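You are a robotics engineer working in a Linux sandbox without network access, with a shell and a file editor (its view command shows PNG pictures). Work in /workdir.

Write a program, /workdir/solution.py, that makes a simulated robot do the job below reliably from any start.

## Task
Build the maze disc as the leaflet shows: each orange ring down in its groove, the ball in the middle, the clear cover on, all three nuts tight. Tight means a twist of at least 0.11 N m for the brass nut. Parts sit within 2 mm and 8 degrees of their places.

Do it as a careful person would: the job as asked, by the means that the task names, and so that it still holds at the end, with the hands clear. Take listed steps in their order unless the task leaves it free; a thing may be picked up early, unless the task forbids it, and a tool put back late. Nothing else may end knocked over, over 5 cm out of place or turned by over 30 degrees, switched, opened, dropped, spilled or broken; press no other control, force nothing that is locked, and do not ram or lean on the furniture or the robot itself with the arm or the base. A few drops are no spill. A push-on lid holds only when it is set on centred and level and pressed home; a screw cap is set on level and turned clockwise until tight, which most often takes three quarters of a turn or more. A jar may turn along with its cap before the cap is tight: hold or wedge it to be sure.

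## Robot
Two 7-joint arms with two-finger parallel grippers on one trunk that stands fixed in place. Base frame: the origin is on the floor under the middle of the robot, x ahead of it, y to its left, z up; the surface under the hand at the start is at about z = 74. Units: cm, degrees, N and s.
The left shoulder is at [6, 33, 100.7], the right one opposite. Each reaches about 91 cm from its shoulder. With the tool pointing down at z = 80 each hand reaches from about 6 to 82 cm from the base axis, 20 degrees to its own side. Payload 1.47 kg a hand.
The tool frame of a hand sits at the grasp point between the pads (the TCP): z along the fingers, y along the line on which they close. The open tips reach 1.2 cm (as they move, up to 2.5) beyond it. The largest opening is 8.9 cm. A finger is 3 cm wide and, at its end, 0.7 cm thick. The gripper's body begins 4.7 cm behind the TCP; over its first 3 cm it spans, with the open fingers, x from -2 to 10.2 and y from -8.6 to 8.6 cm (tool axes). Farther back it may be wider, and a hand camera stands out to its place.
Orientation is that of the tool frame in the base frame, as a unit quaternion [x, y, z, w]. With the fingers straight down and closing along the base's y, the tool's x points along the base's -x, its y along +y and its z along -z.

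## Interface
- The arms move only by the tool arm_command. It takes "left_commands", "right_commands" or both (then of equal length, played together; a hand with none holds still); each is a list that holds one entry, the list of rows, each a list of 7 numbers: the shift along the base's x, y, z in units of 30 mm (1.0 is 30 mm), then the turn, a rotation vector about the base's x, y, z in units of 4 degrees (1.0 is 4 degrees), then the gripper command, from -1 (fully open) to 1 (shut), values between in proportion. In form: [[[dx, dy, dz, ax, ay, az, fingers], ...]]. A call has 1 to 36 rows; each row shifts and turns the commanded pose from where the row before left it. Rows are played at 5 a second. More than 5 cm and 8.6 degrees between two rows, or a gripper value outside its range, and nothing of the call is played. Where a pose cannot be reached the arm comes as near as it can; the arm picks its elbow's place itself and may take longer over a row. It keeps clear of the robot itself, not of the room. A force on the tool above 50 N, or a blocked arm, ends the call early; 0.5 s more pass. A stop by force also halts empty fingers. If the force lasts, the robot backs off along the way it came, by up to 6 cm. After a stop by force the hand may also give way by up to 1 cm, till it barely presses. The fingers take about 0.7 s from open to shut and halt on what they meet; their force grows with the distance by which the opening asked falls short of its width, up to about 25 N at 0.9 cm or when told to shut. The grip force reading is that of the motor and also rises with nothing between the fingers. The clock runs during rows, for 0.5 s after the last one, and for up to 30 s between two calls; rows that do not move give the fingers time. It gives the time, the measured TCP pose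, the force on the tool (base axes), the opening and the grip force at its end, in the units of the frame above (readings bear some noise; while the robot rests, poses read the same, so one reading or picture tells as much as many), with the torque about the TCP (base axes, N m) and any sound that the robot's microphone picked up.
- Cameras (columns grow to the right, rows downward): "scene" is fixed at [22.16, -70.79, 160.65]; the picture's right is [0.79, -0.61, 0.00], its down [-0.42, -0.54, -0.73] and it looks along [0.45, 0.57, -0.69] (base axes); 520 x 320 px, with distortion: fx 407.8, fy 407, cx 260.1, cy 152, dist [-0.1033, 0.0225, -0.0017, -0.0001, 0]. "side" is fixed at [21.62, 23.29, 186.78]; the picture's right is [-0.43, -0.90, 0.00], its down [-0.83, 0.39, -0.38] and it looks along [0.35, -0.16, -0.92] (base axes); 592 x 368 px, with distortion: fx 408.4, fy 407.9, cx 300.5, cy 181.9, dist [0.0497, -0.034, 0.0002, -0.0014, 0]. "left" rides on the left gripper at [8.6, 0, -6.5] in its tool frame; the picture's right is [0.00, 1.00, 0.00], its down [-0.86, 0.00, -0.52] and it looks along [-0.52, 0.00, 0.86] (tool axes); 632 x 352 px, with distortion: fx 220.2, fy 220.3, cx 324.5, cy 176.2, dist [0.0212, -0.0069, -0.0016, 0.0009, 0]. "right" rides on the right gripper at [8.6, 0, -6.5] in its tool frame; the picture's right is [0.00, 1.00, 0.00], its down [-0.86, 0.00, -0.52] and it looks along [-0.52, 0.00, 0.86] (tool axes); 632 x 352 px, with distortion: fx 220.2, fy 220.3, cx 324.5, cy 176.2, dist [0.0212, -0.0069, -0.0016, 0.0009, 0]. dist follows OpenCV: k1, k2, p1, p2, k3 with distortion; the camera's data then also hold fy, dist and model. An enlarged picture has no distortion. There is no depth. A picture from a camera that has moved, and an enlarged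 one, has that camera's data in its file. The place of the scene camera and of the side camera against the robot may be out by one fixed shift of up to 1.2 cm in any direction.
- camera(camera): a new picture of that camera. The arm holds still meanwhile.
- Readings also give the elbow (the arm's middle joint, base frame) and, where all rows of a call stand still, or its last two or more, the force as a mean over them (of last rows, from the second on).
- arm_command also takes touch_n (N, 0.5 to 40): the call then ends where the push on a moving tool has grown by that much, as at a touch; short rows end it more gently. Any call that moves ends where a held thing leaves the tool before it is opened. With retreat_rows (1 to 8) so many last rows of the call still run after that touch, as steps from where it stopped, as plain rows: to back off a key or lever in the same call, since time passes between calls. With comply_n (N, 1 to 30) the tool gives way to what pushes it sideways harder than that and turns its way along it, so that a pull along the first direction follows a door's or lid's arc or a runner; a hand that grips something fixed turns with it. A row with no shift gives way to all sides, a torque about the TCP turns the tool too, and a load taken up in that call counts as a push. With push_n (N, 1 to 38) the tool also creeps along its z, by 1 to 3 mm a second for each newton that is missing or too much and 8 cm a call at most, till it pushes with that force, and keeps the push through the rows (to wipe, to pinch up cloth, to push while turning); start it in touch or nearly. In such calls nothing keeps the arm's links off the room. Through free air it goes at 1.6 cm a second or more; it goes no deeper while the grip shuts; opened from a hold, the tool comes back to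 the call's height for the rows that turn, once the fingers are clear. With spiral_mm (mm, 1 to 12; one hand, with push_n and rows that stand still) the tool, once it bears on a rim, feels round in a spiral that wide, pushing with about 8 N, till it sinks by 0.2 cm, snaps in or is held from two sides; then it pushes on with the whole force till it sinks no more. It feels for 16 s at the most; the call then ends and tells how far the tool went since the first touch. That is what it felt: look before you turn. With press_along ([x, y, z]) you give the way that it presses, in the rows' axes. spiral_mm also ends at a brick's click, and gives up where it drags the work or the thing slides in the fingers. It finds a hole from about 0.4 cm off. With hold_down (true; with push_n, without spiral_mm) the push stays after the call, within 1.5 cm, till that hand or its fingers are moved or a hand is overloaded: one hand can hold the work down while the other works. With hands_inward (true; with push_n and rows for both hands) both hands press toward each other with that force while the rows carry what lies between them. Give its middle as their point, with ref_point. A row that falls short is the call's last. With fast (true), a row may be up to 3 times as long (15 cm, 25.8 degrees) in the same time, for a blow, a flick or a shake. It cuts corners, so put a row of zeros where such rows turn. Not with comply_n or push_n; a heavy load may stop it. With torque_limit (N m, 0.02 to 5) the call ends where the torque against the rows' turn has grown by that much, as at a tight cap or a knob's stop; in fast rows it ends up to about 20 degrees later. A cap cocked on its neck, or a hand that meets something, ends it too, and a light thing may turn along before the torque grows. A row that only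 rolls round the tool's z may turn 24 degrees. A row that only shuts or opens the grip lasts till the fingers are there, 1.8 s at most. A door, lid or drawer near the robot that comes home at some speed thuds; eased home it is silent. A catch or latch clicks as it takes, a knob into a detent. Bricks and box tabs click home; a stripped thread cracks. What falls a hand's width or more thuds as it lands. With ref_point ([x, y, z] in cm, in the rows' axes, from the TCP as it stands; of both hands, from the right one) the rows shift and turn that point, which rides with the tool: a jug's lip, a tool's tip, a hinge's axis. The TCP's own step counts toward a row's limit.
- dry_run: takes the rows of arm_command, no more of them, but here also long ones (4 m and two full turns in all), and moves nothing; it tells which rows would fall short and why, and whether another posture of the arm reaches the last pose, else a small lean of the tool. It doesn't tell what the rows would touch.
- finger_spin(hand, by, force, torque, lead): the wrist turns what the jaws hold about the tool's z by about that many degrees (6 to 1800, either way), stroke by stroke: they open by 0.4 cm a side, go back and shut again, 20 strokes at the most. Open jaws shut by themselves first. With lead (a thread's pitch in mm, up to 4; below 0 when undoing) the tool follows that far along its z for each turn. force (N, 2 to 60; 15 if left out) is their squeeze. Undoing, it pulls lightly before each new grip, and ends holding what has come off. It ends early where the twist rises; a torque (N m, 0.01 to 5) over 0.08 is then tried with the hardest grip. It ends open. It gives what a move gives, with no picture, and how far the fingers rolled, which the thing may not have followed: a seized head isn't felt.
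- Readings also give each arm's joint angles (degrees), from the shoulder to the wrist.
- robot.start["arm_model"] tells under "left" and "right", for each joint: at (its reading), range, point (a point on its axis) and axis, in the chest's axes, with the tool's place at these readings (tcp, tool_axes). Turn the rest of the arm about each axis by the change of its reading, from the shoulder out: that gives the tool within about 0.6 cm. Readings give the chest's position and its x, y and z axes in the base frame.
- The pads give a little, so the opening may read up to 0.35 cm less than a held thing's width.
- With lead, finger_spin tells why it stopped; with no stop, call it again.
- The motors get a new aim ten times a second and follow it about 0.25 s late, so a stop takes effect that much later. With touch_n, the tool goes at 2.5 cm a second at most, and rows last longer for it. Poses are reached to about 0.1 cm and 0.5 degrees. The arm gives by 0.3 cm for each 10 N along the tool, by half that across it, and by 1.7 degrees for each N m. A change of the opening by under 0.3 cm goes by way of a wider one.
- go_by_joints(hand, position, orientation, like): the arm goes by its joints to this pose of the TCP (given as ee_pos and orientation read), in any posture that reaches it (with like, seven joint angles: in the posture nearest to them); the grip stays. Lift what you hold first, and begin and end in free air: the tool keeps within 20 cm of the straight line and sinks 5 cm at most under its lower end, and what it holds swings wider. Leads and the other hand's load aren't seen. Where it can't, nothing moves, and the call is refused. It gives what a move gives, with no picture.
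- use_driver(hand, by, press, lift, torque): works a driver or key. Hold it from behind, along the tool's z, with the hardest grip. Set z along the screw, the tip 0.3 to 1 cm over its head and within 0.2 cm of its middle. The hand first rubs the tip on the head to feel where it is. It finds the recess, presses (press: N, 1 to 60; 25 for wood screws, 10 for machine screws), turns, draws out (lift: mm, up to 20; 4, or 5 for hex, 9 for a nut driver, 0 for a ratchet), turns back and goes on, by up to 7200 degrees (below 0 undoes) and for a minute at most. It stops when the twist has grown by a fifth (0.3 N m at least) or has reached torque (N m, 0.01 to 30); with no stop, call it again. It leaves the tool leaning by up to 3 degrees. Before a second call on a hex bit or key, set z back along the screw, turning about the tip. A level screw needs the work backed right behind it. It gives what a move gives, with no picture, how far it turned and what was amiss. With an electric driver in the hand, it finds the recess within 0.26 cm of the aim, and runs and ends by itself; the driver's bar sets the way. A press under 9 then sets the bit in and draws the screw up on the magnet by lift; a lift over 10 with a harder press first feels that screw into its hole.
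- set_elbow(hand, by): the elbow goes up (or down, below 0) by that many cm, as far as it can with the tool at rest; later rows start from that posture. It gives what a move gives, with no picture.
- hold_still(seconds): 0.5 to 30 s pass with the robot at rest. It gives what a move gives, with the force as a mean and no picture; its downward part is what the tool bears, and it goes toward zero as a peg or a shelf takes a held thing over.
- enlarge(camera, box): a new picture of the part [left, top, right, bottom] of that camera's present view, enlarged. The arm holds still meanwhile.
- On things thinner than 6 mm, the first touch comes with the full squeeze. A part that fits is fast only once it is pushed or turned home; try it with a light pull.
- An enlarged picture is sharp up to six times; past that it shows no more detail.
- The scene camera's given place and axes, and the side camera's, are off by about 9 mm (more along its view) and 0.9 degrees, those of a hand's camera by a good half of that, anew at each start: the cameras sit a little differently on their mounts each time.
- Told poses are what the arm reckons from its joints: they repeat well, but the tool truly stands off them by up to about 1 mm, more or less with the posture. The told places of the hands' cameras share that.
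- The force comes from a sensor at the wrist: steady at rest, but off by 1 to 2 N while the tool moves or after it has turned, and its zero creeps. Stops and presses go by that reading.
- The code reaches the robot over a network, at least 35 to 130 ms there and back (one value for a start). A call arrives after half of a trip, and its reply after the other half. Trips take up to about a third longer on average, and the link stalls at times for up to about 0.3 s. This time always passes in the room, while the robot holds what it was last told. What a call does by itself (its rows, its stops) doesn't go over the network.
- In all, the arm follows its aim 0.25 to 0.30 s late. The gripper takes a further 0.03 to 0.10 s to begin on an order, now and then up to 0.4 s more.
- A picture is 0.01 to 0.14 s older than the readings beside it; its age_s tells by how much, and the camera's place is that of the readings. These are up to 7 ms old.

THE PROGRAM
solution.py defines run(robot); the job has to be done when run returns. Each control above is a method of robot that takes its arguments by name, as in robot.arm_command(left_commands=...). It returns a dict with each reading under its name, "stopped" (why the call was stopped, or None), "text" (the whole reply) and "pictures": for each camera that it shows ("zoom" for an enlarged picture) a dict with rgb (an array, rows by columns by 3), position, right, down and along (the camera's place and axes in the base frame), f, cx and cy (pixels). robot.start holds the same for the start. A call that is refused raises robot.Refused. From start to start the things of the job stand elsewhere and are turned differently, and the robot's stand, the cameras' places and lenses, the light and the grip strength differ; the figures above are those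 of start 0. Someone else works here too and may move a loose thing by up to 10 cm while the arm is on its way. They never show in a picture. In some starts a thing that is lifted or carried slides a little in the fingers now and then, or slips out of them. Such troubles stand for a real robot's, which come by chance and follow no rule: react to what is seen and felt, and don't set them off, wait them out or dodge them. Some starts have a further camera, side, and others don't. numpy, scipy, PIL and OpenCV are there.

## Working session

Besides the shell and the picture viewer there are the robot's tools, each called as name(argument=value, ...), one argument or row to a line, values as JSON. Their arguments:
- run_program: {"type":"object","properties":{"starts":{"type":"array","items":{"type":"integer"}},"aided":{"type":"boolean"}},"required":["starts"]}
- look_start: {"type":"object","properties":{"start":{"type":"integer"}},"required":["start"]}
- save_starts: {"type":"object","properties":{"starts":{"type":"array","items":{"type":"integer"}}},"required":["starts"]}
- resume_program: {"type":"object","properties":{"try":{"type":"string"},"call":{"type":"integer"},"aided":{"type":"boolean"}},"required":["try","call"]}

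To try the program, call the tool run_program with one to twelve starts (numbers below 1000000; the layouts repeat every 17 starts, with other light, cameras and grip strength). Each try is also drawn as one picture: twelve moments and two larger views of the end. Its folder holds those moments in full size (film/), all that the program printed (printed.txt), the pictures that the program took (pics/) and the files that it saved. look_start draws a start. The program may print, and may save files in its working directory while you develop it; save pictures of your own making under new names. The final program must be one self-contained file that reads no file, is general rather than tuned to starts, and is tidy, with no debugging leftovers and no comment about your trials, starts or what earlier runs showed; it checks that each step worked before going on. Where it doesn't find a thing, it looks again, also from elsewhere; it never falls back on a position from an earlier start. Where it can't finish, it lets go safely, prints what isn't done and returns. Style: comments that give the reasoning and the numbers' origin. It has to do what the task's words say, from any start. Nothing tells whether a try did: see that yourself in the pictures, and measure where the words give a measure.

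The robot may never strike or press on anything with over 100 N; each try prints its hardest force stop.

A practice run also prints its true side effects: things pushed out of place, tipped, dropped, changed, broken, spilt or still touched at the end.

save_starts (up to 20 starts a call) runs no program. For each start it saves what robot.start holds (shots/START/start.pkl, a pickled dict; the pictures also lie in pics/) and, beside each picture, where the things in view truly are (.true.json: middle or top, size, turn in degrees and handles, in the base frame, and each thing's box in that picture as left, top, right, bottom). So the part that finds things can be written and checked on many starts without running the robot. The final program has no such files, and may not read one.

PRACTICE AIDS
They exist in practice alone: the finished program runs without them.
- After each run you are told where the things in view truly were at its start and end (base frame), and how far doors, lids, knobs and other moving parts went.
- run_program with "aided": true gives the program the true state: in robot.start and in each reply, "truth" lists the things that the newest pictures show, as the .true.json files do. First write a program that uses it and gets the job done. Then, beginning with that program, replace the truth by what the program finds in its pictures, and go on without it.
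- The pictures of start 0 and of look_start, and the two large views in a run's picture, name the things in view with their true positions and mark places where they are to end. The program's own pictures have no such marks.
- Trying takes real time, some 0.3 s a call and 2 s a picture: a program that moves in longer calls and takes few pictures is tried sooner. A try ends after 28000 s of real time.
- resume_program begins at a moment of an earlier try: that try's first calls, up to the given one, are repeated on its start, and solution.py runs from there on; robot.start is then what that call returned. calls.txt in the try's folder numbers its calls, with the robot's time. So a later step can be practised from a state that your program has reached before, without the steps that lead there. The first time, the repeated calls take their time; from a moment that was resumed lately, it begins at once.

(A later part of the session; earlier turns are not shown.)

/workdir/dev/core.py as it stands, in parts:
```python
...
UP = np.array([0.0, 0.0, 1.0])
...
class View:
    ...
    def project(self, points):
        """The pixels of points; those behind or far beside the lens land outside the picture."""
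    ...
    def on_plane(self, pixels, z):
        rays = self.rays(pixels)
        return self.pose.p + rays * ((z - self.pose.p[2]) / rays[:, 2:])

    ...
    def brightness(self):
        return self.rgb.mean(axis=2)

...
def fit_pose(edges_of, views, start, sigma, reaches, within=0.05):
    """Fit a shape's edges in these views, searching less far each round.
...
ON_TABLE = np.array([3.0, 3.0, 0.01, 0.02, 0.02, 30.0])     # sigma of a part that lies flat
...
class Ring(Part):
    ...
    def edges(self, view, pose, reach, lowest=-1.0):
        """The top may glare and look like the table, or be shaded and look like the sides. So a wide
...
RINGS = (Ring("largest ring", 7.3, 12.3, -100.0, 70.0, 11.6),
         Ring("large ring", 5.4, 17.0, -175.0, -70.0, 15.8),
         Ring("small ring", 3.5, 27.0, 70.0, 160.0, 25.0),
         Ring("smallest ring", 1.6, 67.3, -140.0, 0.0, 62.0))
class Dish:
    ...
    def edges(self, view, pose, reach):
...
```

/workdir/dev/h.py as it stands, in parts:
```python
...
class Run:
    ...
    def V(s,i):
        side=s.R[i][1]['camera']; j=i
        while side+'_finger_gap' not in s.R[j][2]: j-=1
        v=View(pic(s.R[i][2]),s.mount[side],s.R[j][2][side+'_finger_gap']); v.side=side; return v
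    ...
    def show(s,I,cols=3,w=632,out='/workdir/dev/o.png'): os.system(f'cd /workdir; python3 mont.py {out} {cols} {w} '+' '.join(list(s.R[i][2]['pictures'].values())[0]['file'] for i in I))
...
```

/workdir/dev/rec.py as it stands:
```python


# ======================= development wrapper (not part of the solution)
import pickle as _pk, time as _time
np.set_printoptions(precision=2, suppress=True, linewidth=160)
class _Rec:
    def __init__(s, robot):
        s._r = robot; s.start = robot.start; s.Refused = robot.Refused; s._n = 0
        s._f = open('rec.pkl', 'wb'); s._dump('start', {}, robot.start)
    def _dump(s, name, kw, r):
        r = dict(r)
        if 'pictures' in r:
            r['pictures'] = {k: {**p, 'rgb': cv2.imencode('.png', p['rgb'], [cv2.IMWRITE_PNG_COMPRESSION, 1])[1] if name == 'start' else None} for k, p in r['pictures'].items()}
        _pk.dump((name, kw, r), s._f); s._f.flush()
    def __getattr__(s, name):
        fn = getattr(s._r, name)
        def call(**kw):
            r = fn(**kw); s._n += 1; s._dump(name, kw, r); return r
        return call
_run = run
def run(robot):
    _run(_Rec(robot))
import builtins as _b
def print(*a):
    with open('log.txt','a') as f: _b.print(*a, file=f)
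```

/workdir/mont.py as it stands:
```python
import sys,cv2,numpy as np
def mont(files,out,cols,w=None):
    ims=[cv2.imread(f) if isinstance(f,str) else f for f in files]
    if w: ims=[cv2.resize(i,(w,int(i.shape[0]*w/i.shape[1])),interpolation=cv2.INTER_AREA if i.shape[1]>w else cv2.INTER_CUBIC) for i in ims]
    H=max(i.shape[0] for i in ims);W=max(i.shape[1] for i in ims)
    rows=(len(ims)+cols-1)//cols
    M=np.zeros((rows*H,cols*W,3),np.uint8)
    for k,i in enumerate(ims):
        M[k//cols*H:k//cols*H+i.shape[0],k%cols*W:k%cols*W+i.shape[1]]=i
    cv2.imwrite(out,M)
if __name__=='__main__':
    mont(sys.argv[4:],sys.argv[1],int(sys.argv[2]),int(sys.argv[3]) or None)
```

```bash
cd /workdir/dev && cat > b1.py <<'E'
import sys
from h import *
r=Run(sys.argv[1]); r.mount=Run(sys.argv[2]).mount; dish=Run(sys.argv[2]).dish
W=re.findall(r'^W (\d+) (\w+) (\S+) (\[.*?\])',r.log,re.M); rings=[RINGS[3],RINGS[2]]; ref=None; I=[]
for k,(n,lab,t,p) in enumerate(W):
    if lab=='arm_co' and W[k+1][1]=='arm_co': continue
    v=r.V(int(n)); I.append(int(n)); c=dish.p+0.4*UP
    def top(view,pose,reach):
        g=RINGS[2]; e=g.edges(view,pose,reach,lowest=1.7); return e
    pose,sh=fit_pose(top,[v],dish@RINGS[2].seats[0],ON_TABLE/10,(.16,.16,.12,.08))
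    L=cv2.GaussianBlur(v.brightness(),(0,0),1.0); L=cv2.morphologyEx(L,cv2.MORPH_TOPHAT,np.ones((13,13)))
    u=v.project(c) if ref is None else last; yy,xx=np.indices(L.shape); m=np.hypot(xx-u[0],yy-u[1])<(25 if ref is None else 9)
    L=np.maximum(L*m-0.5*(L*m).max(),0); last=np.array([(L*xx).sum(),(L*yy).sum()])/L.sum()
    g=v.on_plane([last],c[2]+.4)[0]
    if ref is None: ref=(g,pose)
    b=(g-ref[0])[:2]*10; d=(pose.p-ref[1].p)[:2]*10
    print(n,lab,t,p,'ball',b,'dish',d,'yaw %.2f'%(pose.yaw-ref[1].yaw),'rel',b-d,round(sh,2),int(L.max()*2))
r.show([I[0],I[7],I[-2],I[-1]],2,500)
E
python3 b1.py 037_start99 034_start99
```

```text
33 post 582.5 [39.95, 64.91, 100.7] ball [0. 0.] dish [0. 0.] yaw 0.00 rel [0. 0.] 1.0 157
63 arm_co 617.3 [69.93, 21.96, 80.71] ball [-0.06 -0.08] dish [-0.06 -0.03] yaw 0.00 rel [ 0.   -0.06] 0.99 162
65 finger 645.0 [69.87, 21.95, 80.81] ball [-0.55  0.21] dish [-0.5   0.24] yaw 0.06 rel [-0.05 -0.03] 0.98 159
67 finger 680.5 [69.78, 21.97, 80.86] ball [-1.15  0.46] dish [-0.9   0.21] yaw -0.05 rel [-0.25  0.25] 0.98 157
69 finger 708.9 [69.78, 22.01, 80.91] ball [-1.25  0.69] dish [-0.89  0.14] yaw -0.12 rel [-0.36  0.55] 0.98 159
71 finger 736.1 [69.82, 22.03, 80.96] ball [-1.15  0.7 ] dish [-0.73  0.26] yaw -0.13 rel [-0.41  0.44] 0.98 159
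73 finger 776.7 [69.82, 22.07, 80.89] ball [-1.04  0.97] dish [-0.46  0.67] yaw 0.11 rel [-0.57  0.3 ] 0.98 160
75 finger 801.3 [69.83, 22.06, 80.91] ball [-0.93  1.15] dish [-0.35  0.83] yaw 0.17 rel [-0.58  0.32] 0.99 159
112 arm_co 839.5 [55.67, 30.18, 80.75] ball [-1.05  1.  ] dish [-0.51  0.78] yaw 0.30 rel [-0.54  0.22] 0.99 147
114 finger 866.8 [55.65, 30.1, 80.75] ball [-1.14  1.12] dish [-0.6   0.88] yaw 0.39 rel [-0.54  0.25] 0.99 158
116 finger 894.5 [55.57, 30.04, 80.89] ball [-1.36  1.07] dish [-0.8   0.85] yaw 0.51 rel [-0.56  0.22] 1.0 158
118 finger 922.0 [55.56, 30.06, 80.96] ball [-1.47  1.15] dish [-0.68  0.84] yaw 0.81 rel [-0.79  0.31] 0.99 159
120 finger 949.0 [55.52, 30.06, 81.04] ball [-1.78  1.22] dish [-1.02  0.75] yaw 0.97 rel [-0.76  0.46] 0.99 160
122 finger 991.6 [55.43, 30.06, 81.01] ball [-1.9   1.08] dish [-1.11  0.66] yaw 1.13 rel [-0.79  0.42] 0.99 158
124 finger 1029.4 [55.47, 30.07, 80.83] ball [-1.6   1.29] dish [-0.6   0.71] yaw 1.17 rel [-1.    0.58] 0.99 160
132 arm_co 1035.9 [55.65, 30.23, 81.15] ball [-1.59  1.28] dish [-0.59  0.71] yaw 1.16 rel [-1.    0.58] 0.99 161
170 post 1267.7 [39.98, 64.98, 100.64] ball [-3.01  1.23] dish [-1.52  0.59] yaw 0.02 rel [-1.49  0.64] 1.0 155
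```

```bash
cd /workdir && wc -l src/*.py && cat mk.sh && cat src/80_job.py
```

```text
   168 src/10_head.py
   339 src/20_view.py
   271 src/30_shapes.py
   270 src/35_parts.py
   173 src/40_arm.py
    61 src/50_dish.py
   126 src/60_bench.py
   316 src/70_hands.py
   342 src/80_job.py
  2066 total
#!/bin/bash
# mk.sh        -> solution.py with debugging lines and recorder;  mk.sh final -> without
cat src/[1-8]*.py > dev/core.py
if [ "$1" = final ]; then grep -v '#D$' dev/core.py > solution.py
else cat dev/core.py $1 dev/rec.py > solution.py; fi
python3 -m pyflakes solution.py 2>/dev/null; python3 -m py_compile solution.py
# ------------------------------------------------------------------------------ the job
class Job(Hands):
    """The leaflet's steps, each followed by its check."""

    # ---- getting ready
    def find_dish(self):
        """Its middle, to about 2 cm. If the arms hide it, they move aside, and then look along the table."""
        def views():
            yield from (View(picture) for picture in self.link.robot.start["pictures"].values())
            for arm in self.arms:
                self.park(arm)
            yield View(self.link.call("camera", camera="scene")["pictures"]["scene"])
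            for y in (15, 40, -15, -40):
                point = np.array([58.0, y, TABLE_GUESS])
                arm = self.nearest_arm(point)
                self.travel(arm, arm.facing(point, 40, 25))
                yield arm.look()

        for view in views():
            centre, score = spot_dish(view, TABLE_GUESS + FLOOR_HEIGHT)
            print("  dish", centre, score)  #D
            if score > 0.7:
                return centre
        raise Hopeless("the dish is nowhere to be seen")

    def views_of_dish(self, arm, centre, stations):
        views = []
        arm.set_fingers(FULL_OPENING, wait=False)
        for winding, lean, distance in stations:
            pose = arm.facing(centre, distance, winding, lean)
            while arm.slack(pose) < 2:
                pose = pose.shifted(radial(bearing(arm.shoulder - centre)))
            self.travel(arm, pose)
            views.append(arm.look_at(around(centre, RIM_RADII[1] + 1.5, RIM_HEIGHT)))
        return views

    def feel(self, point, reach):
        """The height of the surface within reach cm of point, felt with the builder's shut fingers, or None."""
        arm = self.builder
        above = point + (reach + fingertip(0)) * UP
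        arm.set_fingers(0, wait=False)
        self.travel(arm, Pose.tool(above, arm.yaw_for(above, np.clip(arm.wound(), 30, 330))))
        return arm.pose.p[2] - fingertip(0) if arm.advance(2 * reach, newtons=3) else None

    def calibrate_builder(self, centre):
        """Returns the dish's pose as the builder's calibrated camera has it."""
        arm = self.builder
        # Four rolls tell the camera's shift from the dish's; two leans tell its height from its pitch.
        views = self.views_of_dish(arm, centre, ((25, 0, 21), (110, 0, 21), (200, 0, 21), (290, 0, 21),
                                                 (180, -20, 21), (25, 15, 22)))
        centre = np.r_[align_dish(views[0], centre).p[:2], centre[2]]
        # Halfway out, the shut fingers span the grooves.
        floor = self.feel(centre + 4.5 * radial(bearing(arm.shoulder - centre)), 3.0)
        if floor is None:
            raise Hopeless("the dish's floor is not where it seems to be")
        centre[2] = floor
        arm.mount, dish, share = calibrate(views, Pose.level(centre), np.array([3, 3, 0.02, 30]))
        print("  calibrated", arm.side, arm.mount, dish.p, dish.yaw, share)  #D
        if share < 0.7:
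            raise Hopeless("the dish's grooves cannot be made out")
        return dish

    def prepare(self):
        """Calibrate both hand cameras on the empty dish, and find the parts."""
        dish = Pose.level(self.find_dish())
        for arm in self.arms:
            arm.raise_elbow()
        # The farthest stud is only just within reach, so the exact place decides which arm builds.
        for _ in self.arms:
            if self.builder is not self.nearest_arm(dish.p):
                self.builder = self.nearest_arm(dish.p)
                dish = self.calibrate_builder(dish.p)
        self.bench.set_dish(dish)
        helper = next(arm for arm in self.arms if arm is not self.builder)
        views = self.views_of_dish(helper, dish.p, ((25, 8, 26), (60, 8, 26), (110, 0, 26)))
        helper.mount = calibrate(views, dish, np.array([0.05, 0.05, 0.05, 0.1]))[0]
        print("  calibrated", helper.side, helper.mount)  #D
        self.survey()
        print("  survey", [(part.name, None if part.missing else part.pose.p) for part in self.bench.parts], self.link.readings["clock"])  #D
        print("  leaflets", np.array(self.bench.leaflets).round().tolist())  #D

    # ---- what all steps share
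    def present(self, part, height):
        """Hold the part that high over its seat, knowing how it sits in the fingers.

        It is measured over the plain table, since one orange ring cannot be told from another
        behind it. Over the dish a look confirms that it has not slid since.
        Returns that look and the seat in the dish's frame.
        """
        arm, bench = self.builder, self.bench
        load, plain = arm.load, arm.pose
        for attempt in range(4):
            if attempt:     # each time with something else behind it
                self.travel(arm, plain.shifted(attempt * (2 * UP + 3 * radial(bearing(arm.shoulder - plain.p)))))
            held = part.gauge(arm, load.held, bench.rings_beside(part))
            if held is None:
                continue
            off = load.grip.hand @ held
            print("    gauge", off.p * 10, turn_vector(off.R))  #D
            if apart(off.p, (0, 0)) > part.leeway[0] or off.tilt > part.leeway[1]:
                raise Trouble(f"the {part.name} has slid in the fingers")
            load.held = held
            cost, seat = self.seat_for(part, held.inverse(), load.grip.width)
            if not np.isfinite(cost):
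                raise Trouble(f"the {part.name} cannot be put in as it is held")
            self.travel(arm, seat.shifted(height * UP) @ held.inverse())
            view = arm.look_at(part.outline(arm.pose @ held, 0.5), part.outline(seat, 2.0))
            pose = part.confirm(view.without(bench.rings_beside(part)), view.tool @ held)
            if pose:
                load.held = view.tool.inverse() @ pose
                return view, bench.dish.inverse() @ seat
        raise Trouble(f"it is unclear how the {part.name} sits in the fingers")

    def lower(self, seat, drop):
        """Line the load up drop cm over its seat, and lower it till it touches."""
        arm = self.builder
        hand = seat @ arm.load.held.inverse()
        arm.settle(hand.shifted(drop * UP), within=0.05)
        arm.advance(drop + 0.5, newtons=3, step=0.1)
        print("    touch", hand.error_to(arm.pose) * [10, 10, 10, 1, 1, 1], arm.reading("ft_force"))  #D

    def wiggle(self, radius, twist):
        """Press lightly, and move the load twice round a circle, twisting it to and fro, so that it finds its way in."""
        arm, phase = self.builder, np.arange(0.0, 721.0, 40.0)
        path = np.c_[radius * radial(phase), np.zeros((len(phase), 2)), twist * np.sin(np.radians(1.5 * phase))]
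        why = arm.play(np.diff(path, axis=0, prepend=0, append=0), push_n=5, ref_point=(arm.load_pose.p - arm.pose.p).tolist())
        print("    circle", radius, why, (arm.load_pose.p - self.bench.dish.p) * 10, arm.reading("ft_force"))  #D
        if why:
            raise Trouble(f"the {arm.load.part.name} could not be pressed in ({why})")

    def release(self, opening):
        """A hand that still pressed would spring down by 2 mm as it opens. A stop by touch eases it."""
        arm = self.builder
        arm.advance(0.5, newtons=1.5, step=0.1)
        arm.go(arm.pose.backed(0.12))
        self.let_go(arm, opening)

    # ---- the steps
    def fit_ring(self, ring):
        arm, bench = self.builder, self.bench
        # 2.4 cm up, its foot clears the rings that are in.
        view, seat = self.present(ring, 2.4)
        # The dish has a little play on its plate. Seen beside the ring, the arm's own error drops out too.
        view = view.without([(ring, view.tool @ arm.load.held), *bench.rings_beside(ring)])
        dish, share = fit_pose(DISH.edges, [view], bench.dish, np.array([0.1, 0.1, 0.01, 0.01, 0.01, 0.3]), (0.2, 0.1))
        print("    dish", bench.dish.error_to(dish) * [10, 10, 10, 1, 1, 1], share)  #D
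        if share > 0.6:
            bench.dish = Pose.level([*dish.p[:2], bench.dish.p[2]], dish.yaw)
        seat = bench.dish @ seat
        self.lower(seat, GROOVE_DEPTH + 0.2)
        for radius in (0.05, 0.1, 0.15, 0.2):
            self.wiggle(radius, np.degrees(radius / ring.radius))
            if arm.load_pose.p[2] < seat.p[2] + GROOVE_DEPTH / 3:
                break
        # The hand's height is good to a millimetre or so. In doubt, the look that follows decides.
        if arm.load_pose.p[2] > seat.p[2] + 2 * GROOVE_DEPTH / 3:
            raise Trouble(f"the {ring.name} does not drop into its groove")
        self.release(arm.load.grip.narrow)
        ring.pose, ring.fitted = seat, True
        self.check_rings()

    def check_rings(self):
        """Look at every ring that is in, since a finger may have lifted a neighbour.

        Two looks from opposite sides tell a ring's height: out of its groove it stands 3 mm higher.
        """
        arm, bench = self.builder, self.bench
        views = {ring: [] for ring in bench.rings if ring.fitted}
        arm.set_fingers(FULL_OPENING, wait=False)
        for winding in sorted((30, 200), key=lambda winding: abs(winding - arm.wound())):
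            self.travel(arm, arm.facing(bench.dish.p, 20, winding, -8))
            for ring in views:
                views[ring].append(arm.look_at(ring.outline(ring.pose, 1.0)).without(bench.rings_beside(ring)))
        for ring in views:
            seat = bench.dish @ ring.seats[0]
            # The two postures of the arm may disagree by a millimetre.
            pose, share = fit_pose(ring.upper_edges, views[ring], seat, FREE, (0.16, 0.16, 0.12, 0.12), within=0.1)
            off = seat.inverse() @ pose
            highest = off(around(np.zeros(3), ring.radius))[:, 2].max()
            print("    check", ring.name, off.p * 10, turn_vector(off.R), round(highest * 10, 2), round(share, 2))  #D
            ring.fitted = share > 0.6 and highest < GROOVE_DEPTH / 2 and apart(off.p, (0, 0)) < 0.2
            ring.pose = seat if ring.fitted else pose
            if not ring.fitted:
                print(f"The {ring.name} is not down in its groove.")

    def middle(self, view):
        """The pocket's middle, by the smallest ring as this view has it, so that the arm's own error drops out."""
        ring = self.bench.rings[-1]
        pose, share = fit_pose(ring.upper_edges, [view], ring.pose, ON_TABLE / 20, (0.16, 0.16, 0.12, 0.08))
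        print("    middle", (pose.p - ring.pose.p) * 10, share)  #D
        return (pose if share > 0.6 else ring.pose).p + (GROOVE_DEPTH - POCKET_DEPTH) * UP

    def drop_ball(self, ball):
        """The fingers do not fit inside the smallest ring, so the ball falls the last 1.6 cm."""
        arm, bench = self.builder, self.bench
        view, seat = self.present(ball, 2.0)
        seat = bench.dish @ seat
        arm.settle(Pose(self.middle(view), seat.R).at_height(seat.p[2]) @ arm.load.held.inverse(), within=0.05)
        self.let_go(arm, 2.0)
        self.look_down(arm, bench.dish.p, 19)
        view = arm.look_at(bench.rings[-1].outline(bench.dish, 0.5))
        aim = Pose.level(self.middle(view) - BALL_CREEP)
        pose = ball.measure(view, aim)
        print("    ball", pose and (pose.p - aim.p) * 10)  #D
        ball.pose, ball.missing = pose or aim, pose is None
        # With the creep allowed for, this keeps it within the 2 mm asked for both now and at the end.
        if ball.missing or apart(pose.p, aim.p) > 0.12:
            raise Trouble("the ball is not in the middle")
        ball.fitted = True

    def free_ball(self):
        """One step toward getting a stray ball out: rings leave, from the middle outward, till the fingers get at it."""
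        bench = self.bench
        rings = [ring for ring in bench.rings if bench.in_dish(ring.pose.p)]
        part = rings[-1] if rings and not self.straight_way(bench.ball, bench.ball.pose) else bench.ball
        part.fitted = False
        self.fetch(part)
        self.put_back(self.builder)

    def set_cover(self, cover):
        """A look tells whether it is down. The hand's height does not: the knob may have slid in the fingers."""
        arm, bench = self.builder, self.bench
        above_studs = STUD_TOP - RIM_HEIGHT + 0.3
        seat = bench.dish @ self.present(cover, above_studs + 1.5)[1]
        self.lower(seat, above_studs)
        for radius in (0.0, 0.1, 0.2, 0.3):
            if radius:
                self.wiggle(radius, np.degrees(radius / STUD_RADIUS))
            if cover.lies_at(arm.look(), seat):
                break
        else:
            raise Trouble("the cover does not drop over the studs")
        self.release(arm.load.grip.opening)
        cover.pose = seat
        if not cover.lies_at(arm.look(), seat):
            raise Trouble("the cover does not lie flat on the dish")
        cover.fitted = True

    def start_nut(self, nut):
        """Set the nut on its stud, and return its seat. Spinning a nut may have turned the dish on its plate."""
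        arm, bench = self.builder, self.bench
        for height in (3.0, 4.0, 5.0):
            view, seat = self.present(nut, height)
            tip = find_stud(view, bench.dish(nut.stud))
            if tip is not None and abs(apart(tip, bench.dish.p) - STUD_RADIUS) < 0.3:
                break
        else:
            raise Trouble(f"the stud for {nut.name} cannot be made out")
        bench.dish = Pose.level(bench.dish.p, bearing(tip - bench.dish.p) - bearing(nut.stud))
        seat = (bench.dish @ seat).shifted(tip - bench.dish(nut.stud))
        self.lower(seat.at_height(tip[2] - NUT_LEAD_IN), NUT_LEAD_IN + 0.3)
        # On the stud's end it would stand 5 mm higher, and beside the stud 5 mm lower.
        if arm.load_pose.p[2] > tip[2] - NUT_LEAD_IN + 0.1:
            arm.play(np.zeros((3, 6)), push_n=6, spiral_mm=2)
            print("    spiral", (arm.load_pose.p - tip) * 10)  #D
        if abs(arm.load_pose.p[2] - tip[2] + NUT_LEAD_IN) > 0.25:
            raise Trouble(f"{nut.name} does not go onto its stud")
        return seat

    def spin(self, sense):
        """Spin the nut between the builder's fingers on (1) or off (-1). Returns why that ended, or an empty text."""
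        arm = self.builder
        # A call makes about three turns; the stud has thread for about six.
        for _ in range(4):
            # Half as much again as the 0.11 N m asked for, since the wrist's reading is rough.
            reply = self.link.call("finger_spin", hand=arm.side, by=1800 * sense, lead=STUD_PITCH_MM * sense,
                                   torque=0.17 if sense > 0 else 0.4)
            print("    spin", reply["stopped"], reply.get("fingers rolled"), arm.pose.p, arm.opening, reply.get("sound"))  #D
            if reply["stopped"]:
                break
        return reply["stopped"] or ""

    def screw_on(self, nut):
        arm, bench = self.builder, self.bench
        seat = self.start_nut(nut)
        load, arm.load, nut.pose = arm.load, None, seat
        tight = "torque asked" in self.spin(1)
        arm.set_fingers(load.grip.opening)
        arm.go(bench.over(arm.pose), step=1.0)
        top = self.feel(seat.p + NUT_HEIGHT * UP, 1.0)
        print("    nut check", top and (top - seat.p[2] - NUT_HEIGHT) * 10)  #D
        if top is None or top < bench.dish(nut.stud)[2] + 0.3:
            nut.missing = True
            raise Trouble(f"{nut.name} is not on its stud")
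        # Felt heights are good to half a millimetre, and one turn less would leave it 0.8 mm higher.
        if not tight or top > seat.p[2] + NUT_HEIGHT + 0.12:
            self.unscrew(nut, seat.at_height(top - NUT_HEIGHT), load.grip)
            raise Trouble(f"{nut.name} did not come tight on the cover")
        nut.fitted = True

    def unscrew(self, nut, pose, grip):
        """Take off a nut that has jammed or has not caught the thread, and end holding it."""
        arm = self.builder
        arm.set_fingers(grip.opening, wait=False)
        self.travel(arm, (pose @ grip.hand).backed(1.5))
        arm.settle(pose @ grip.hand, within=0.05)
        why = self.spin(-1)
        arm.fingers = 1.0
        if not grip.fits(arm.opening):
            arm.set_fingers(grip.opening)
            raise Hopeless(f"{nut.name} neither comes tight nor comes off ({why})")
        arm.load = Load(nut, grip, grip.hand.inverse())

    def build(self):
        """Always do the first step that is not done, anew after a slip, a missed grip or a failed check."""
        bench = self.bench
        self.prepare()
        steps = {Ring: self.fit_ring, Ball: self.drop_ball, Cover: self.set_cover, Nut: self.screw_on}
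        attempts = dict.fromkeys(bench.parts, 0)
        while part := next((part for part in bench.parts if not part.fitted), None):
            attempts[part] += 1
            if attempts[part] > 12:
                raise Hopeless(f"the {part.name} could not be fitted in twelve attempts")
            try:
                self.recover()
                if part.missing:
                    self.search(part)
                if not (bench.ball.fitted or bench.ball.missing) and bench.in_dish(bench.ball.pose.p):
                    self.free_ball()
                    continue
                self.fetch(part)
                steps[type(part)](part)
                print(f"FITTED {part.name} t={self.link.readings['clock']}")  #D
            except Trouble as trouble:
                print(f"Trying again: {trouble}.")

    def leave(self):
        """Set down whatever is still held, and take both hands away."""
        for action in (self.recover, *(functools.partial(self.park, arm) for arm in self.arms)):
            with contextlib.suppress(Trouble):
                action()


def run(robot):
    job = Job(robot)
    try:
        job.build()
    except (Trouble, Hopeless) as reason:
        print(f"Stopped: {reason}.")
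    job.leave()
    undone = [part.name for part in job.bench.parts if not part.fitted]
    print(f"Not fitted: {', '.join(undone)}." if undone else "The maze disc is built and its nuts are tight.")
```

```bash
cd /workdir && cat src/10_head.py src/40_arm.py
```

```text
"""Build the green maze disc: four rings, the ball, the cover and three nuts.

Units are cm, degrees and N, in the robot's base frame unless a name says otherwise.

The arm whose shoulder is nearer the dish builds. Either arm first moves a part that the
builder cannot take from straight above to a free place where it can. The rings have only
0.3 mm of play, so the hand cameras are calibrated on the dish, and each part is measured
in the fingers, in one picture with the dish, just before it goes in.
"""
import contextlib
import copy
import dataclasses
import functools
import itertools

import cv2
import numpy as np
from scipy import ndimage
from scipy.optimize import least_squares
from scipy.spatial.transform import Rotation

# ---------------------------------------------------------------------------- the kit
# Sizes were measured in enlarged pictures of the parts. The dish's frame has its origin in
# the middle of its floor and its x toward the stud that the innermost bridge faces.
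FLOOR_HEIGHT = 1.5        # of the dish's floor over the table
RIM_HEIGHT = 1.5          # of the rim over that floor
RIM_RADII = (9.0, 10.0)
FIXTURE_RADIUS = 11.4     # the grey plate that the dish is clamped to
GROOVE_DEPTH = 0.3
GROOVE_WIDTH = 0.465
STUD_RADIUS = 9.5         # of the circle that the three studs stand on
STUD_ANGLES = (0.0, 120.0, 240.0)
STUD_TOP = 2.8            # over the floor
STUD_TIP = 0.15           # the radius of its flat end, inside the chamfer
STUD_PITCH_MM = 0.8       # the studs are 5 mm thick: M5
RING_HEIGHT = 1.8
RING_WALL = 0.4
RING_SPACING = 1.9
FIN_LENGTH, FIN_WIDTH = 1.3, 0.3
BALL_RADIUS = 0.6
POCKET_DEPTH = 0.2        # of the flat place for the ball, under the floor
BALL_CREEP = np.array([-0.07, 0.0, 0.0])      # its mean shift while the nuts shake the dish
COVER_RADII, COVER_THICKNESS = (9.85, 10.14), 0.3       # the radii of its opaque edge
HOLE_RADIUS = 0.32
KNOB_RADIUS, KNOB_TOP = 1.1, 1.9
NUT_RADIUS, NUT_HEIGHT = 1.0, 1.5
NUT_FACE, NUT_BORE = 0.92, 0.29                         # radii on its flat top
NUT_COLLAR = 0.56         # both the radius and the height of the collar under its knurl
NUT_LEAD_IN = 0.52        # how far it sinks over a stud before its thread begins

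LEAFLET_RUN = 0.72        # a leaflet leans back by 19 cm over its height of 26.5

# -------------------------------------------------------------------------- the robot
TABLE_GUESS = 74.0        # from the robot's description; felt before it is relied on
DOWN = np.diag([-1.0, 1.0, -1.0])              # the tool pointing down at yaw 0
CAMERA_AT = np.array([8.6, 0.0, -6.5])         # the hand camera in the tool frame, to 3 mm
CAMERA_AXES = np.array([[0.0, -0.8562, -0.5166], [1.0, 0.0, 0.0], [0.0, -0.5166, 0.8562]])
CAMERA_SLANT = 31.1       # degrees between its view and the fingers
ARM_STRETCH = 64.9        # shoulder to wrist with a straight elbow, from arm_model
WRIST_BACK, WRIST_ASIDE = 24.7, 7.6            # the wrist's middle from the TCP, likewise
FULL_OPENING = 8.9
FINGER_END, FINGER_TAPER = 0.7, 0.5            # a fingertip's thickness, and its growth per cm
UP = np.array([0.0, 0.0, 1.0])


class Trouble(Exception):
    """An attempt at a step has failed; another may work."""


class Hopeless(Exception):
    """A step cannot be done."""


# ----------------------------------------------------------------------------- geometry
def turn(vector):
    """The rotation matrix of a rotation vector in degrees."""
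    return Rotation.from_rotvec(vector, degrees=True).as_matrix()


def turn_vector(matrix):
    return Rotation.from_matrix(matrix).as_rotvec(degrees=True)


def wrap(angle, period=360.0):
    return (angle + period / 2) % period - period / 2


def radial(angle):
    """Level unit vectors at these bearings."""
    a = np.radians(angle)
    return np.stack([np.cos(a), np.sin(a), np.zeros_like(a)], axis=-1)


def bearing(vector):
    return np.degrees(np.arctan2(vector[..., 1], vector[..., 0]))


def apart(a, b):
    """The level distance between points."""
    return np.linalg.norm(np.asarray(a)[..., :2] - np.asarray(b)[..., :2], axis=-1)


def swing(a, b):
    """The rotation vector of the shortest turn from direction a to direction b."""
    axis = np.cross(a, b)
    sine = np.linalg.norm(axis)
    return axis / max(sine, 1e-9) * np.degrees(np.arctan2(sine, np.dot(a, b)))


def upright(axes):
    """A tool's axes, swung so that it points straight down."""
    return turn(swing(axes[:, 2], -UP)) @ axes


@dataclasses.dataclass
class Pose:
    p: np.ndarray
    R: np.ndarray

    @staticmethod
    def level(p, yaw=0.0):
        return Pose(np.array(p, float), turn(yaw * UP))

    @staticmethod
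    def tool(p, yaw, lean=0.0):
        """A tool that points down, then leans about its closing line (away from its camera)."""
        return Pose(np.array(p, float), turn(yaw * UP) @ turn([0.0, -lean, 0.0]) @ DOWN)

    def __matmul__(self, other):
        return Pose(self.p + self.R @ other.p, self.R @ other.R)

    def __call__(self, points):
        return np.asarray(points, float) @ self.R.T + self.p

    def inverse(self):
        return Pose(-self.R.T @ self.p, self.R.T)

    def shifted(self, by):
        return Pose(self.p + by, self.R)

    def nudged(self, six):
        """Shifted by six[:3] and turned about its own origin by six[3:], in base axes."""
        return Pose(self.p + six[:3], turn(six[3:]) @ self.R)

    def error_to(self, other):
        """The six numbers that nudge this pose into the other."""
        return np.r_[other.p - self.p, turn_vector(other.R @ self.R.T)]

    def backed(self, distance):
        """A tool, drawn back along its fingers."""
        return self.shifted(-distance * self.R[:, 2])

    def at_height(self, z):
        return self.shifted((z - self.p[2]) * UP)

    @property
    def yaw(self):
        return bearing(turn(swing(self.R[:, 2], UP)) @ self.R[:, 0])

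    @property
    def tilt(self):
        return np.degrees(np.arctan2(np.hypot(*self.R[:2, 2]), self.R[2, 2]))

    @property
    def toppled(self):
        return self.tilt > 45


# --------------------------------------------------------------------------------- arms
class Link:
    """The connection to the robot; it keeps the newest readings."""

    def __init__(self, robot):
        self.robot, self.readings = robot, robot.start

    def call(self, control, **arguments):
        try:
            reply = getattr(self.robot, control)(**arguments)
        except self.robot.Refused as refusal:
            raise Trouble(f"{control} was refused: {refusal}") from refusal
        if "left_ee_pos" in reply:
            self.readings = reply
        return reply


class Arm:
    """One arm with its gripper and camera.

    Every move counts from the measured pose, so repeating it takes out the servo's error.
    """

    def __init__(self, link, side):
        self.link, self.side = link, side
        self.sign = 1 if side == "left" else -1
        start = link.robot.start
        self.shoulder = (np.array(start["chest position"])
                         + np.array(start["arm_model"][side]["point"][0]) @ np.array(start["chest axes"]))
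        self.lens = View(start["pictures"][side])
        self.mount = np.zeros(6)
        self.places = []          # the camera's told place in the tool frame, from each picture
        self.fingers = -1.0       # the gripper command
        self.load = None

    def reading(self, name):
        return self.link.readings[f"{self.side}_{name}"]

    @property
    def pose(self):
        return Pose(np.array(self.reading("ee_pos")),
                    Rotation.from_quat(self.reading("orientation")).as_matrix())

    @property
    def opening(self):
        return self.reading("finger_gap")

    @property
    def load_pose(self):
        return self.pose @ self.load.held

    # ---- what it can reach
    def slack(self, pose):
        """How many cm the arm could stretch beyond this pose."""
        axis = pose.R[:, 2]
        out = pose.p - WRIST_BACK * axis - self.shoulder
        aside = out - (out @ axis) * axis
        return ARM_STRETCH - np.linalg.norm(out - WRIST_ASIDE * aside / np.linalg.norm(aside))

    def yaw_for(self, point, winding):
        return bearing(point - self.shoulder) + self.sign * winding

    def winding(self, pose):
        """The wrist's roll, 0 to 360, from the camera facing the shoulder. Its stops lie at both ends."""
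        return self.sign * (bearing(-upright(pose.R)[:, 0]) - bearing(pose.p - self.shoulder)) % 360

    def wound(self):
        """The present winding. Near the stops only the last joint tells which end it is at."""
        last_joint = self.reading("joint angles")[6] + 180
        return last_joint + wrap(self.winding(self.pose) - last_joint)

    def facing(self, point, distance, winding, lean=0.0):
        """The tool pose that puts point on the camera's axis, that far from the lens."""
        pose = Pose.tool(point, self.yaw_for(point, winding), lean)
        return pose.shifted(-pose.R @ (CAMERA_AT + distance * CAMERA_AXES[:, 2]))

    # ---- moving
    def path(self, start, wound, target, step):
        """Poses from start to target, step cm and 8 degrees apart at most (a row allows 8.6).

        The wrist rolls the way that stays off its stops. The line bends around the shoulder,
        where the arm would have to fold so far that its elbow swings over.
        """
        leans = [turn_vector(upright(pose.R).T @ pose.R) for pose in (start, target)]
        roll, length = self.winding(target) - wound, np.linalg.norm(target.p - start.p)
        nearest = min(48, apart(start.p, self.shoulder), apart(target.p, self.shoulder))
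        degrees = abs(roll) + np.linalg.norm(leans[1] - leans[0]) + 1.2 * np.degrees(length / nearest)
        count, poses = int(np.ceil(max(length / step, degrees / 8, 1))), []
        for share in np.arange(1, count + 1) / count:
            p = start.p + share * (target.p - start.p)
            p = p + max(nearest - apart(p, self.shoulder), 0) * radial(bearing(p - self.shoulder))
            down = Pose.tool(p, self.yaw_for(p, wound + share * roll))
            poses.append(Pose(p, down.R @ turn(leans[0] + share * (leans[1] - leans[0]))))
        return poses

    def play(self, steps, **options):
        """Play steps of six numbers, in cm and degrees. Returns why they ended early, or None."""
        rows = [[*map(float, np.divide(step, [3, 3, 3, 4, 4, 4])), self.fingers] for step in steps]
        for first in range(0, len(rows), 36):
            reply = self.link.call("arm_command", **{f"{self.side}_commands": [rows[first:first + 36]]}, **options)
            why = reply["stopped"] or next((f"{key}: {reply[key]}" for key in reply if "out of reach" in key), None)
            if why:
                return why
        return None

    def go(self, *targets, step=3.0):
        """Move through the targets. The arm follows 0.3 s late, so it rests for two rows at each."""
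        poses, wound = [self.pose], self.wound()
        for target in targets:
            if target is targets[-1] or np.linalg.norm(poses[-1].error_to(target)) > 0.3:
                poses += self.path(poses[-1], wound, target, step) + [target] * 2
                wound = self.winding(target)
        why = self.play([before.error_to(after) for before, after in zip(poses, poses[1:-1])])
        if why or np.linalg.norm(self.pose.p - targets[-1].p) > 1.0:
            raise Trouble(f"the {self.side} hand did not get to its aim ({why})")

    def settle(self, target, within=0.1):
        """Go to target, anew if need be: each move scatters by about 0.6 mm and 0.3 degrees."""
        errors = []  #D
        for _ in range(8):
            self.go(target, step=1.0)
            error = self.pose.error_to(target)
            errors.append(f"{10*np.linalg.norm(error[:3]):.2f}/{np.linalg.norm(error[3:]):.2f}")  #D
            if np.linalg.norm(error[:3]) < within and np.linalg.norm(error[3:]) < max(6 * within, 0.4):
                break
        print("      settle", *errors)  #D

    def advance(self, depth, newtons, step=0.2):
        """Creep along the fingers by depth, or till something pushes back. True if something did."""
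        count = int(np.ceil(depth / step))
        why = self.play([[*depth / count * self.pose.R[:, 2], 0, 0, 0]] * count, touch_n=newtons)
        if why and "as much as was asked" not in why:
            raise Trouble(f"the {self.side} hand was stopped ({why})")
        return why is not None

    def set_fingers(self, opening, wait=True):
        """Without waiting, they move during the next rows."""
        self.fingers = float(np.clip(1 - 2 * opening / FULL_OPENING, -1, 1))
        if wait:
            self.play(np.zeros((3, 6)))

    def raise_elbow(self):
        """Bring the elbow back over the line from shoulder to hand, where all joints have room."""
        pose = self.pose
        like = [-self.sign * bearing(pose.p - self.shoulder), 20, 0, 100, 0, 70, self.wound() - 180]
        with contextlib.suppress(Trouble):      # refused: the arm can go on as it is
            self.link.call("go_by_joints", hand=self.side, position=pose.p.tolist(),
                           orientation=self.reading("orientation"), like=[float(angle) for angle in like])

    # ---- seeing
    def view(self, picture):
        """The mean over all pictures takes out the readings' rounding and the arm's last settling (0.3 mm)."""
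        self.places.append(self.pose.inverse()(picture["position"]))
        return View(picture, self.mount, self.opening, np.mean(self.places, axis=0))

    def look(self):
        return self.view(self.link.call("camera", camera=self.side)["pictures"][self.side])

    def look_at(self, *points):
        """A picture enlarged (six times at most: more shows no more) to just hold these points."""
        self.lens.told = self.pose @ Pose(CAMERA_AT, CAMERA_AXES)
        self.lens.set_mount(self.mount)
        size = np.array([self.lens.width, self.lens.height])
        uv = np.clip(self.lens.project(np.vstack(points)), 0, size)
        share = max(((uv.max(axis=0) - uv.min(axis=0)) / size).max(), 1 / 6)
        if share > 0.9:
            return self.look()
        half = share * size / 2
        middle = np.clip((uv.max(axis=0) + uv.min(axis=0)) / 2, half, size - half)
        box = [int(round(side)) for side in (*middle - half, *middle + half)]
        return self.view(self.link.call("enlarge", camera=self.side, box=box)["pictures"]["zoom"])
```

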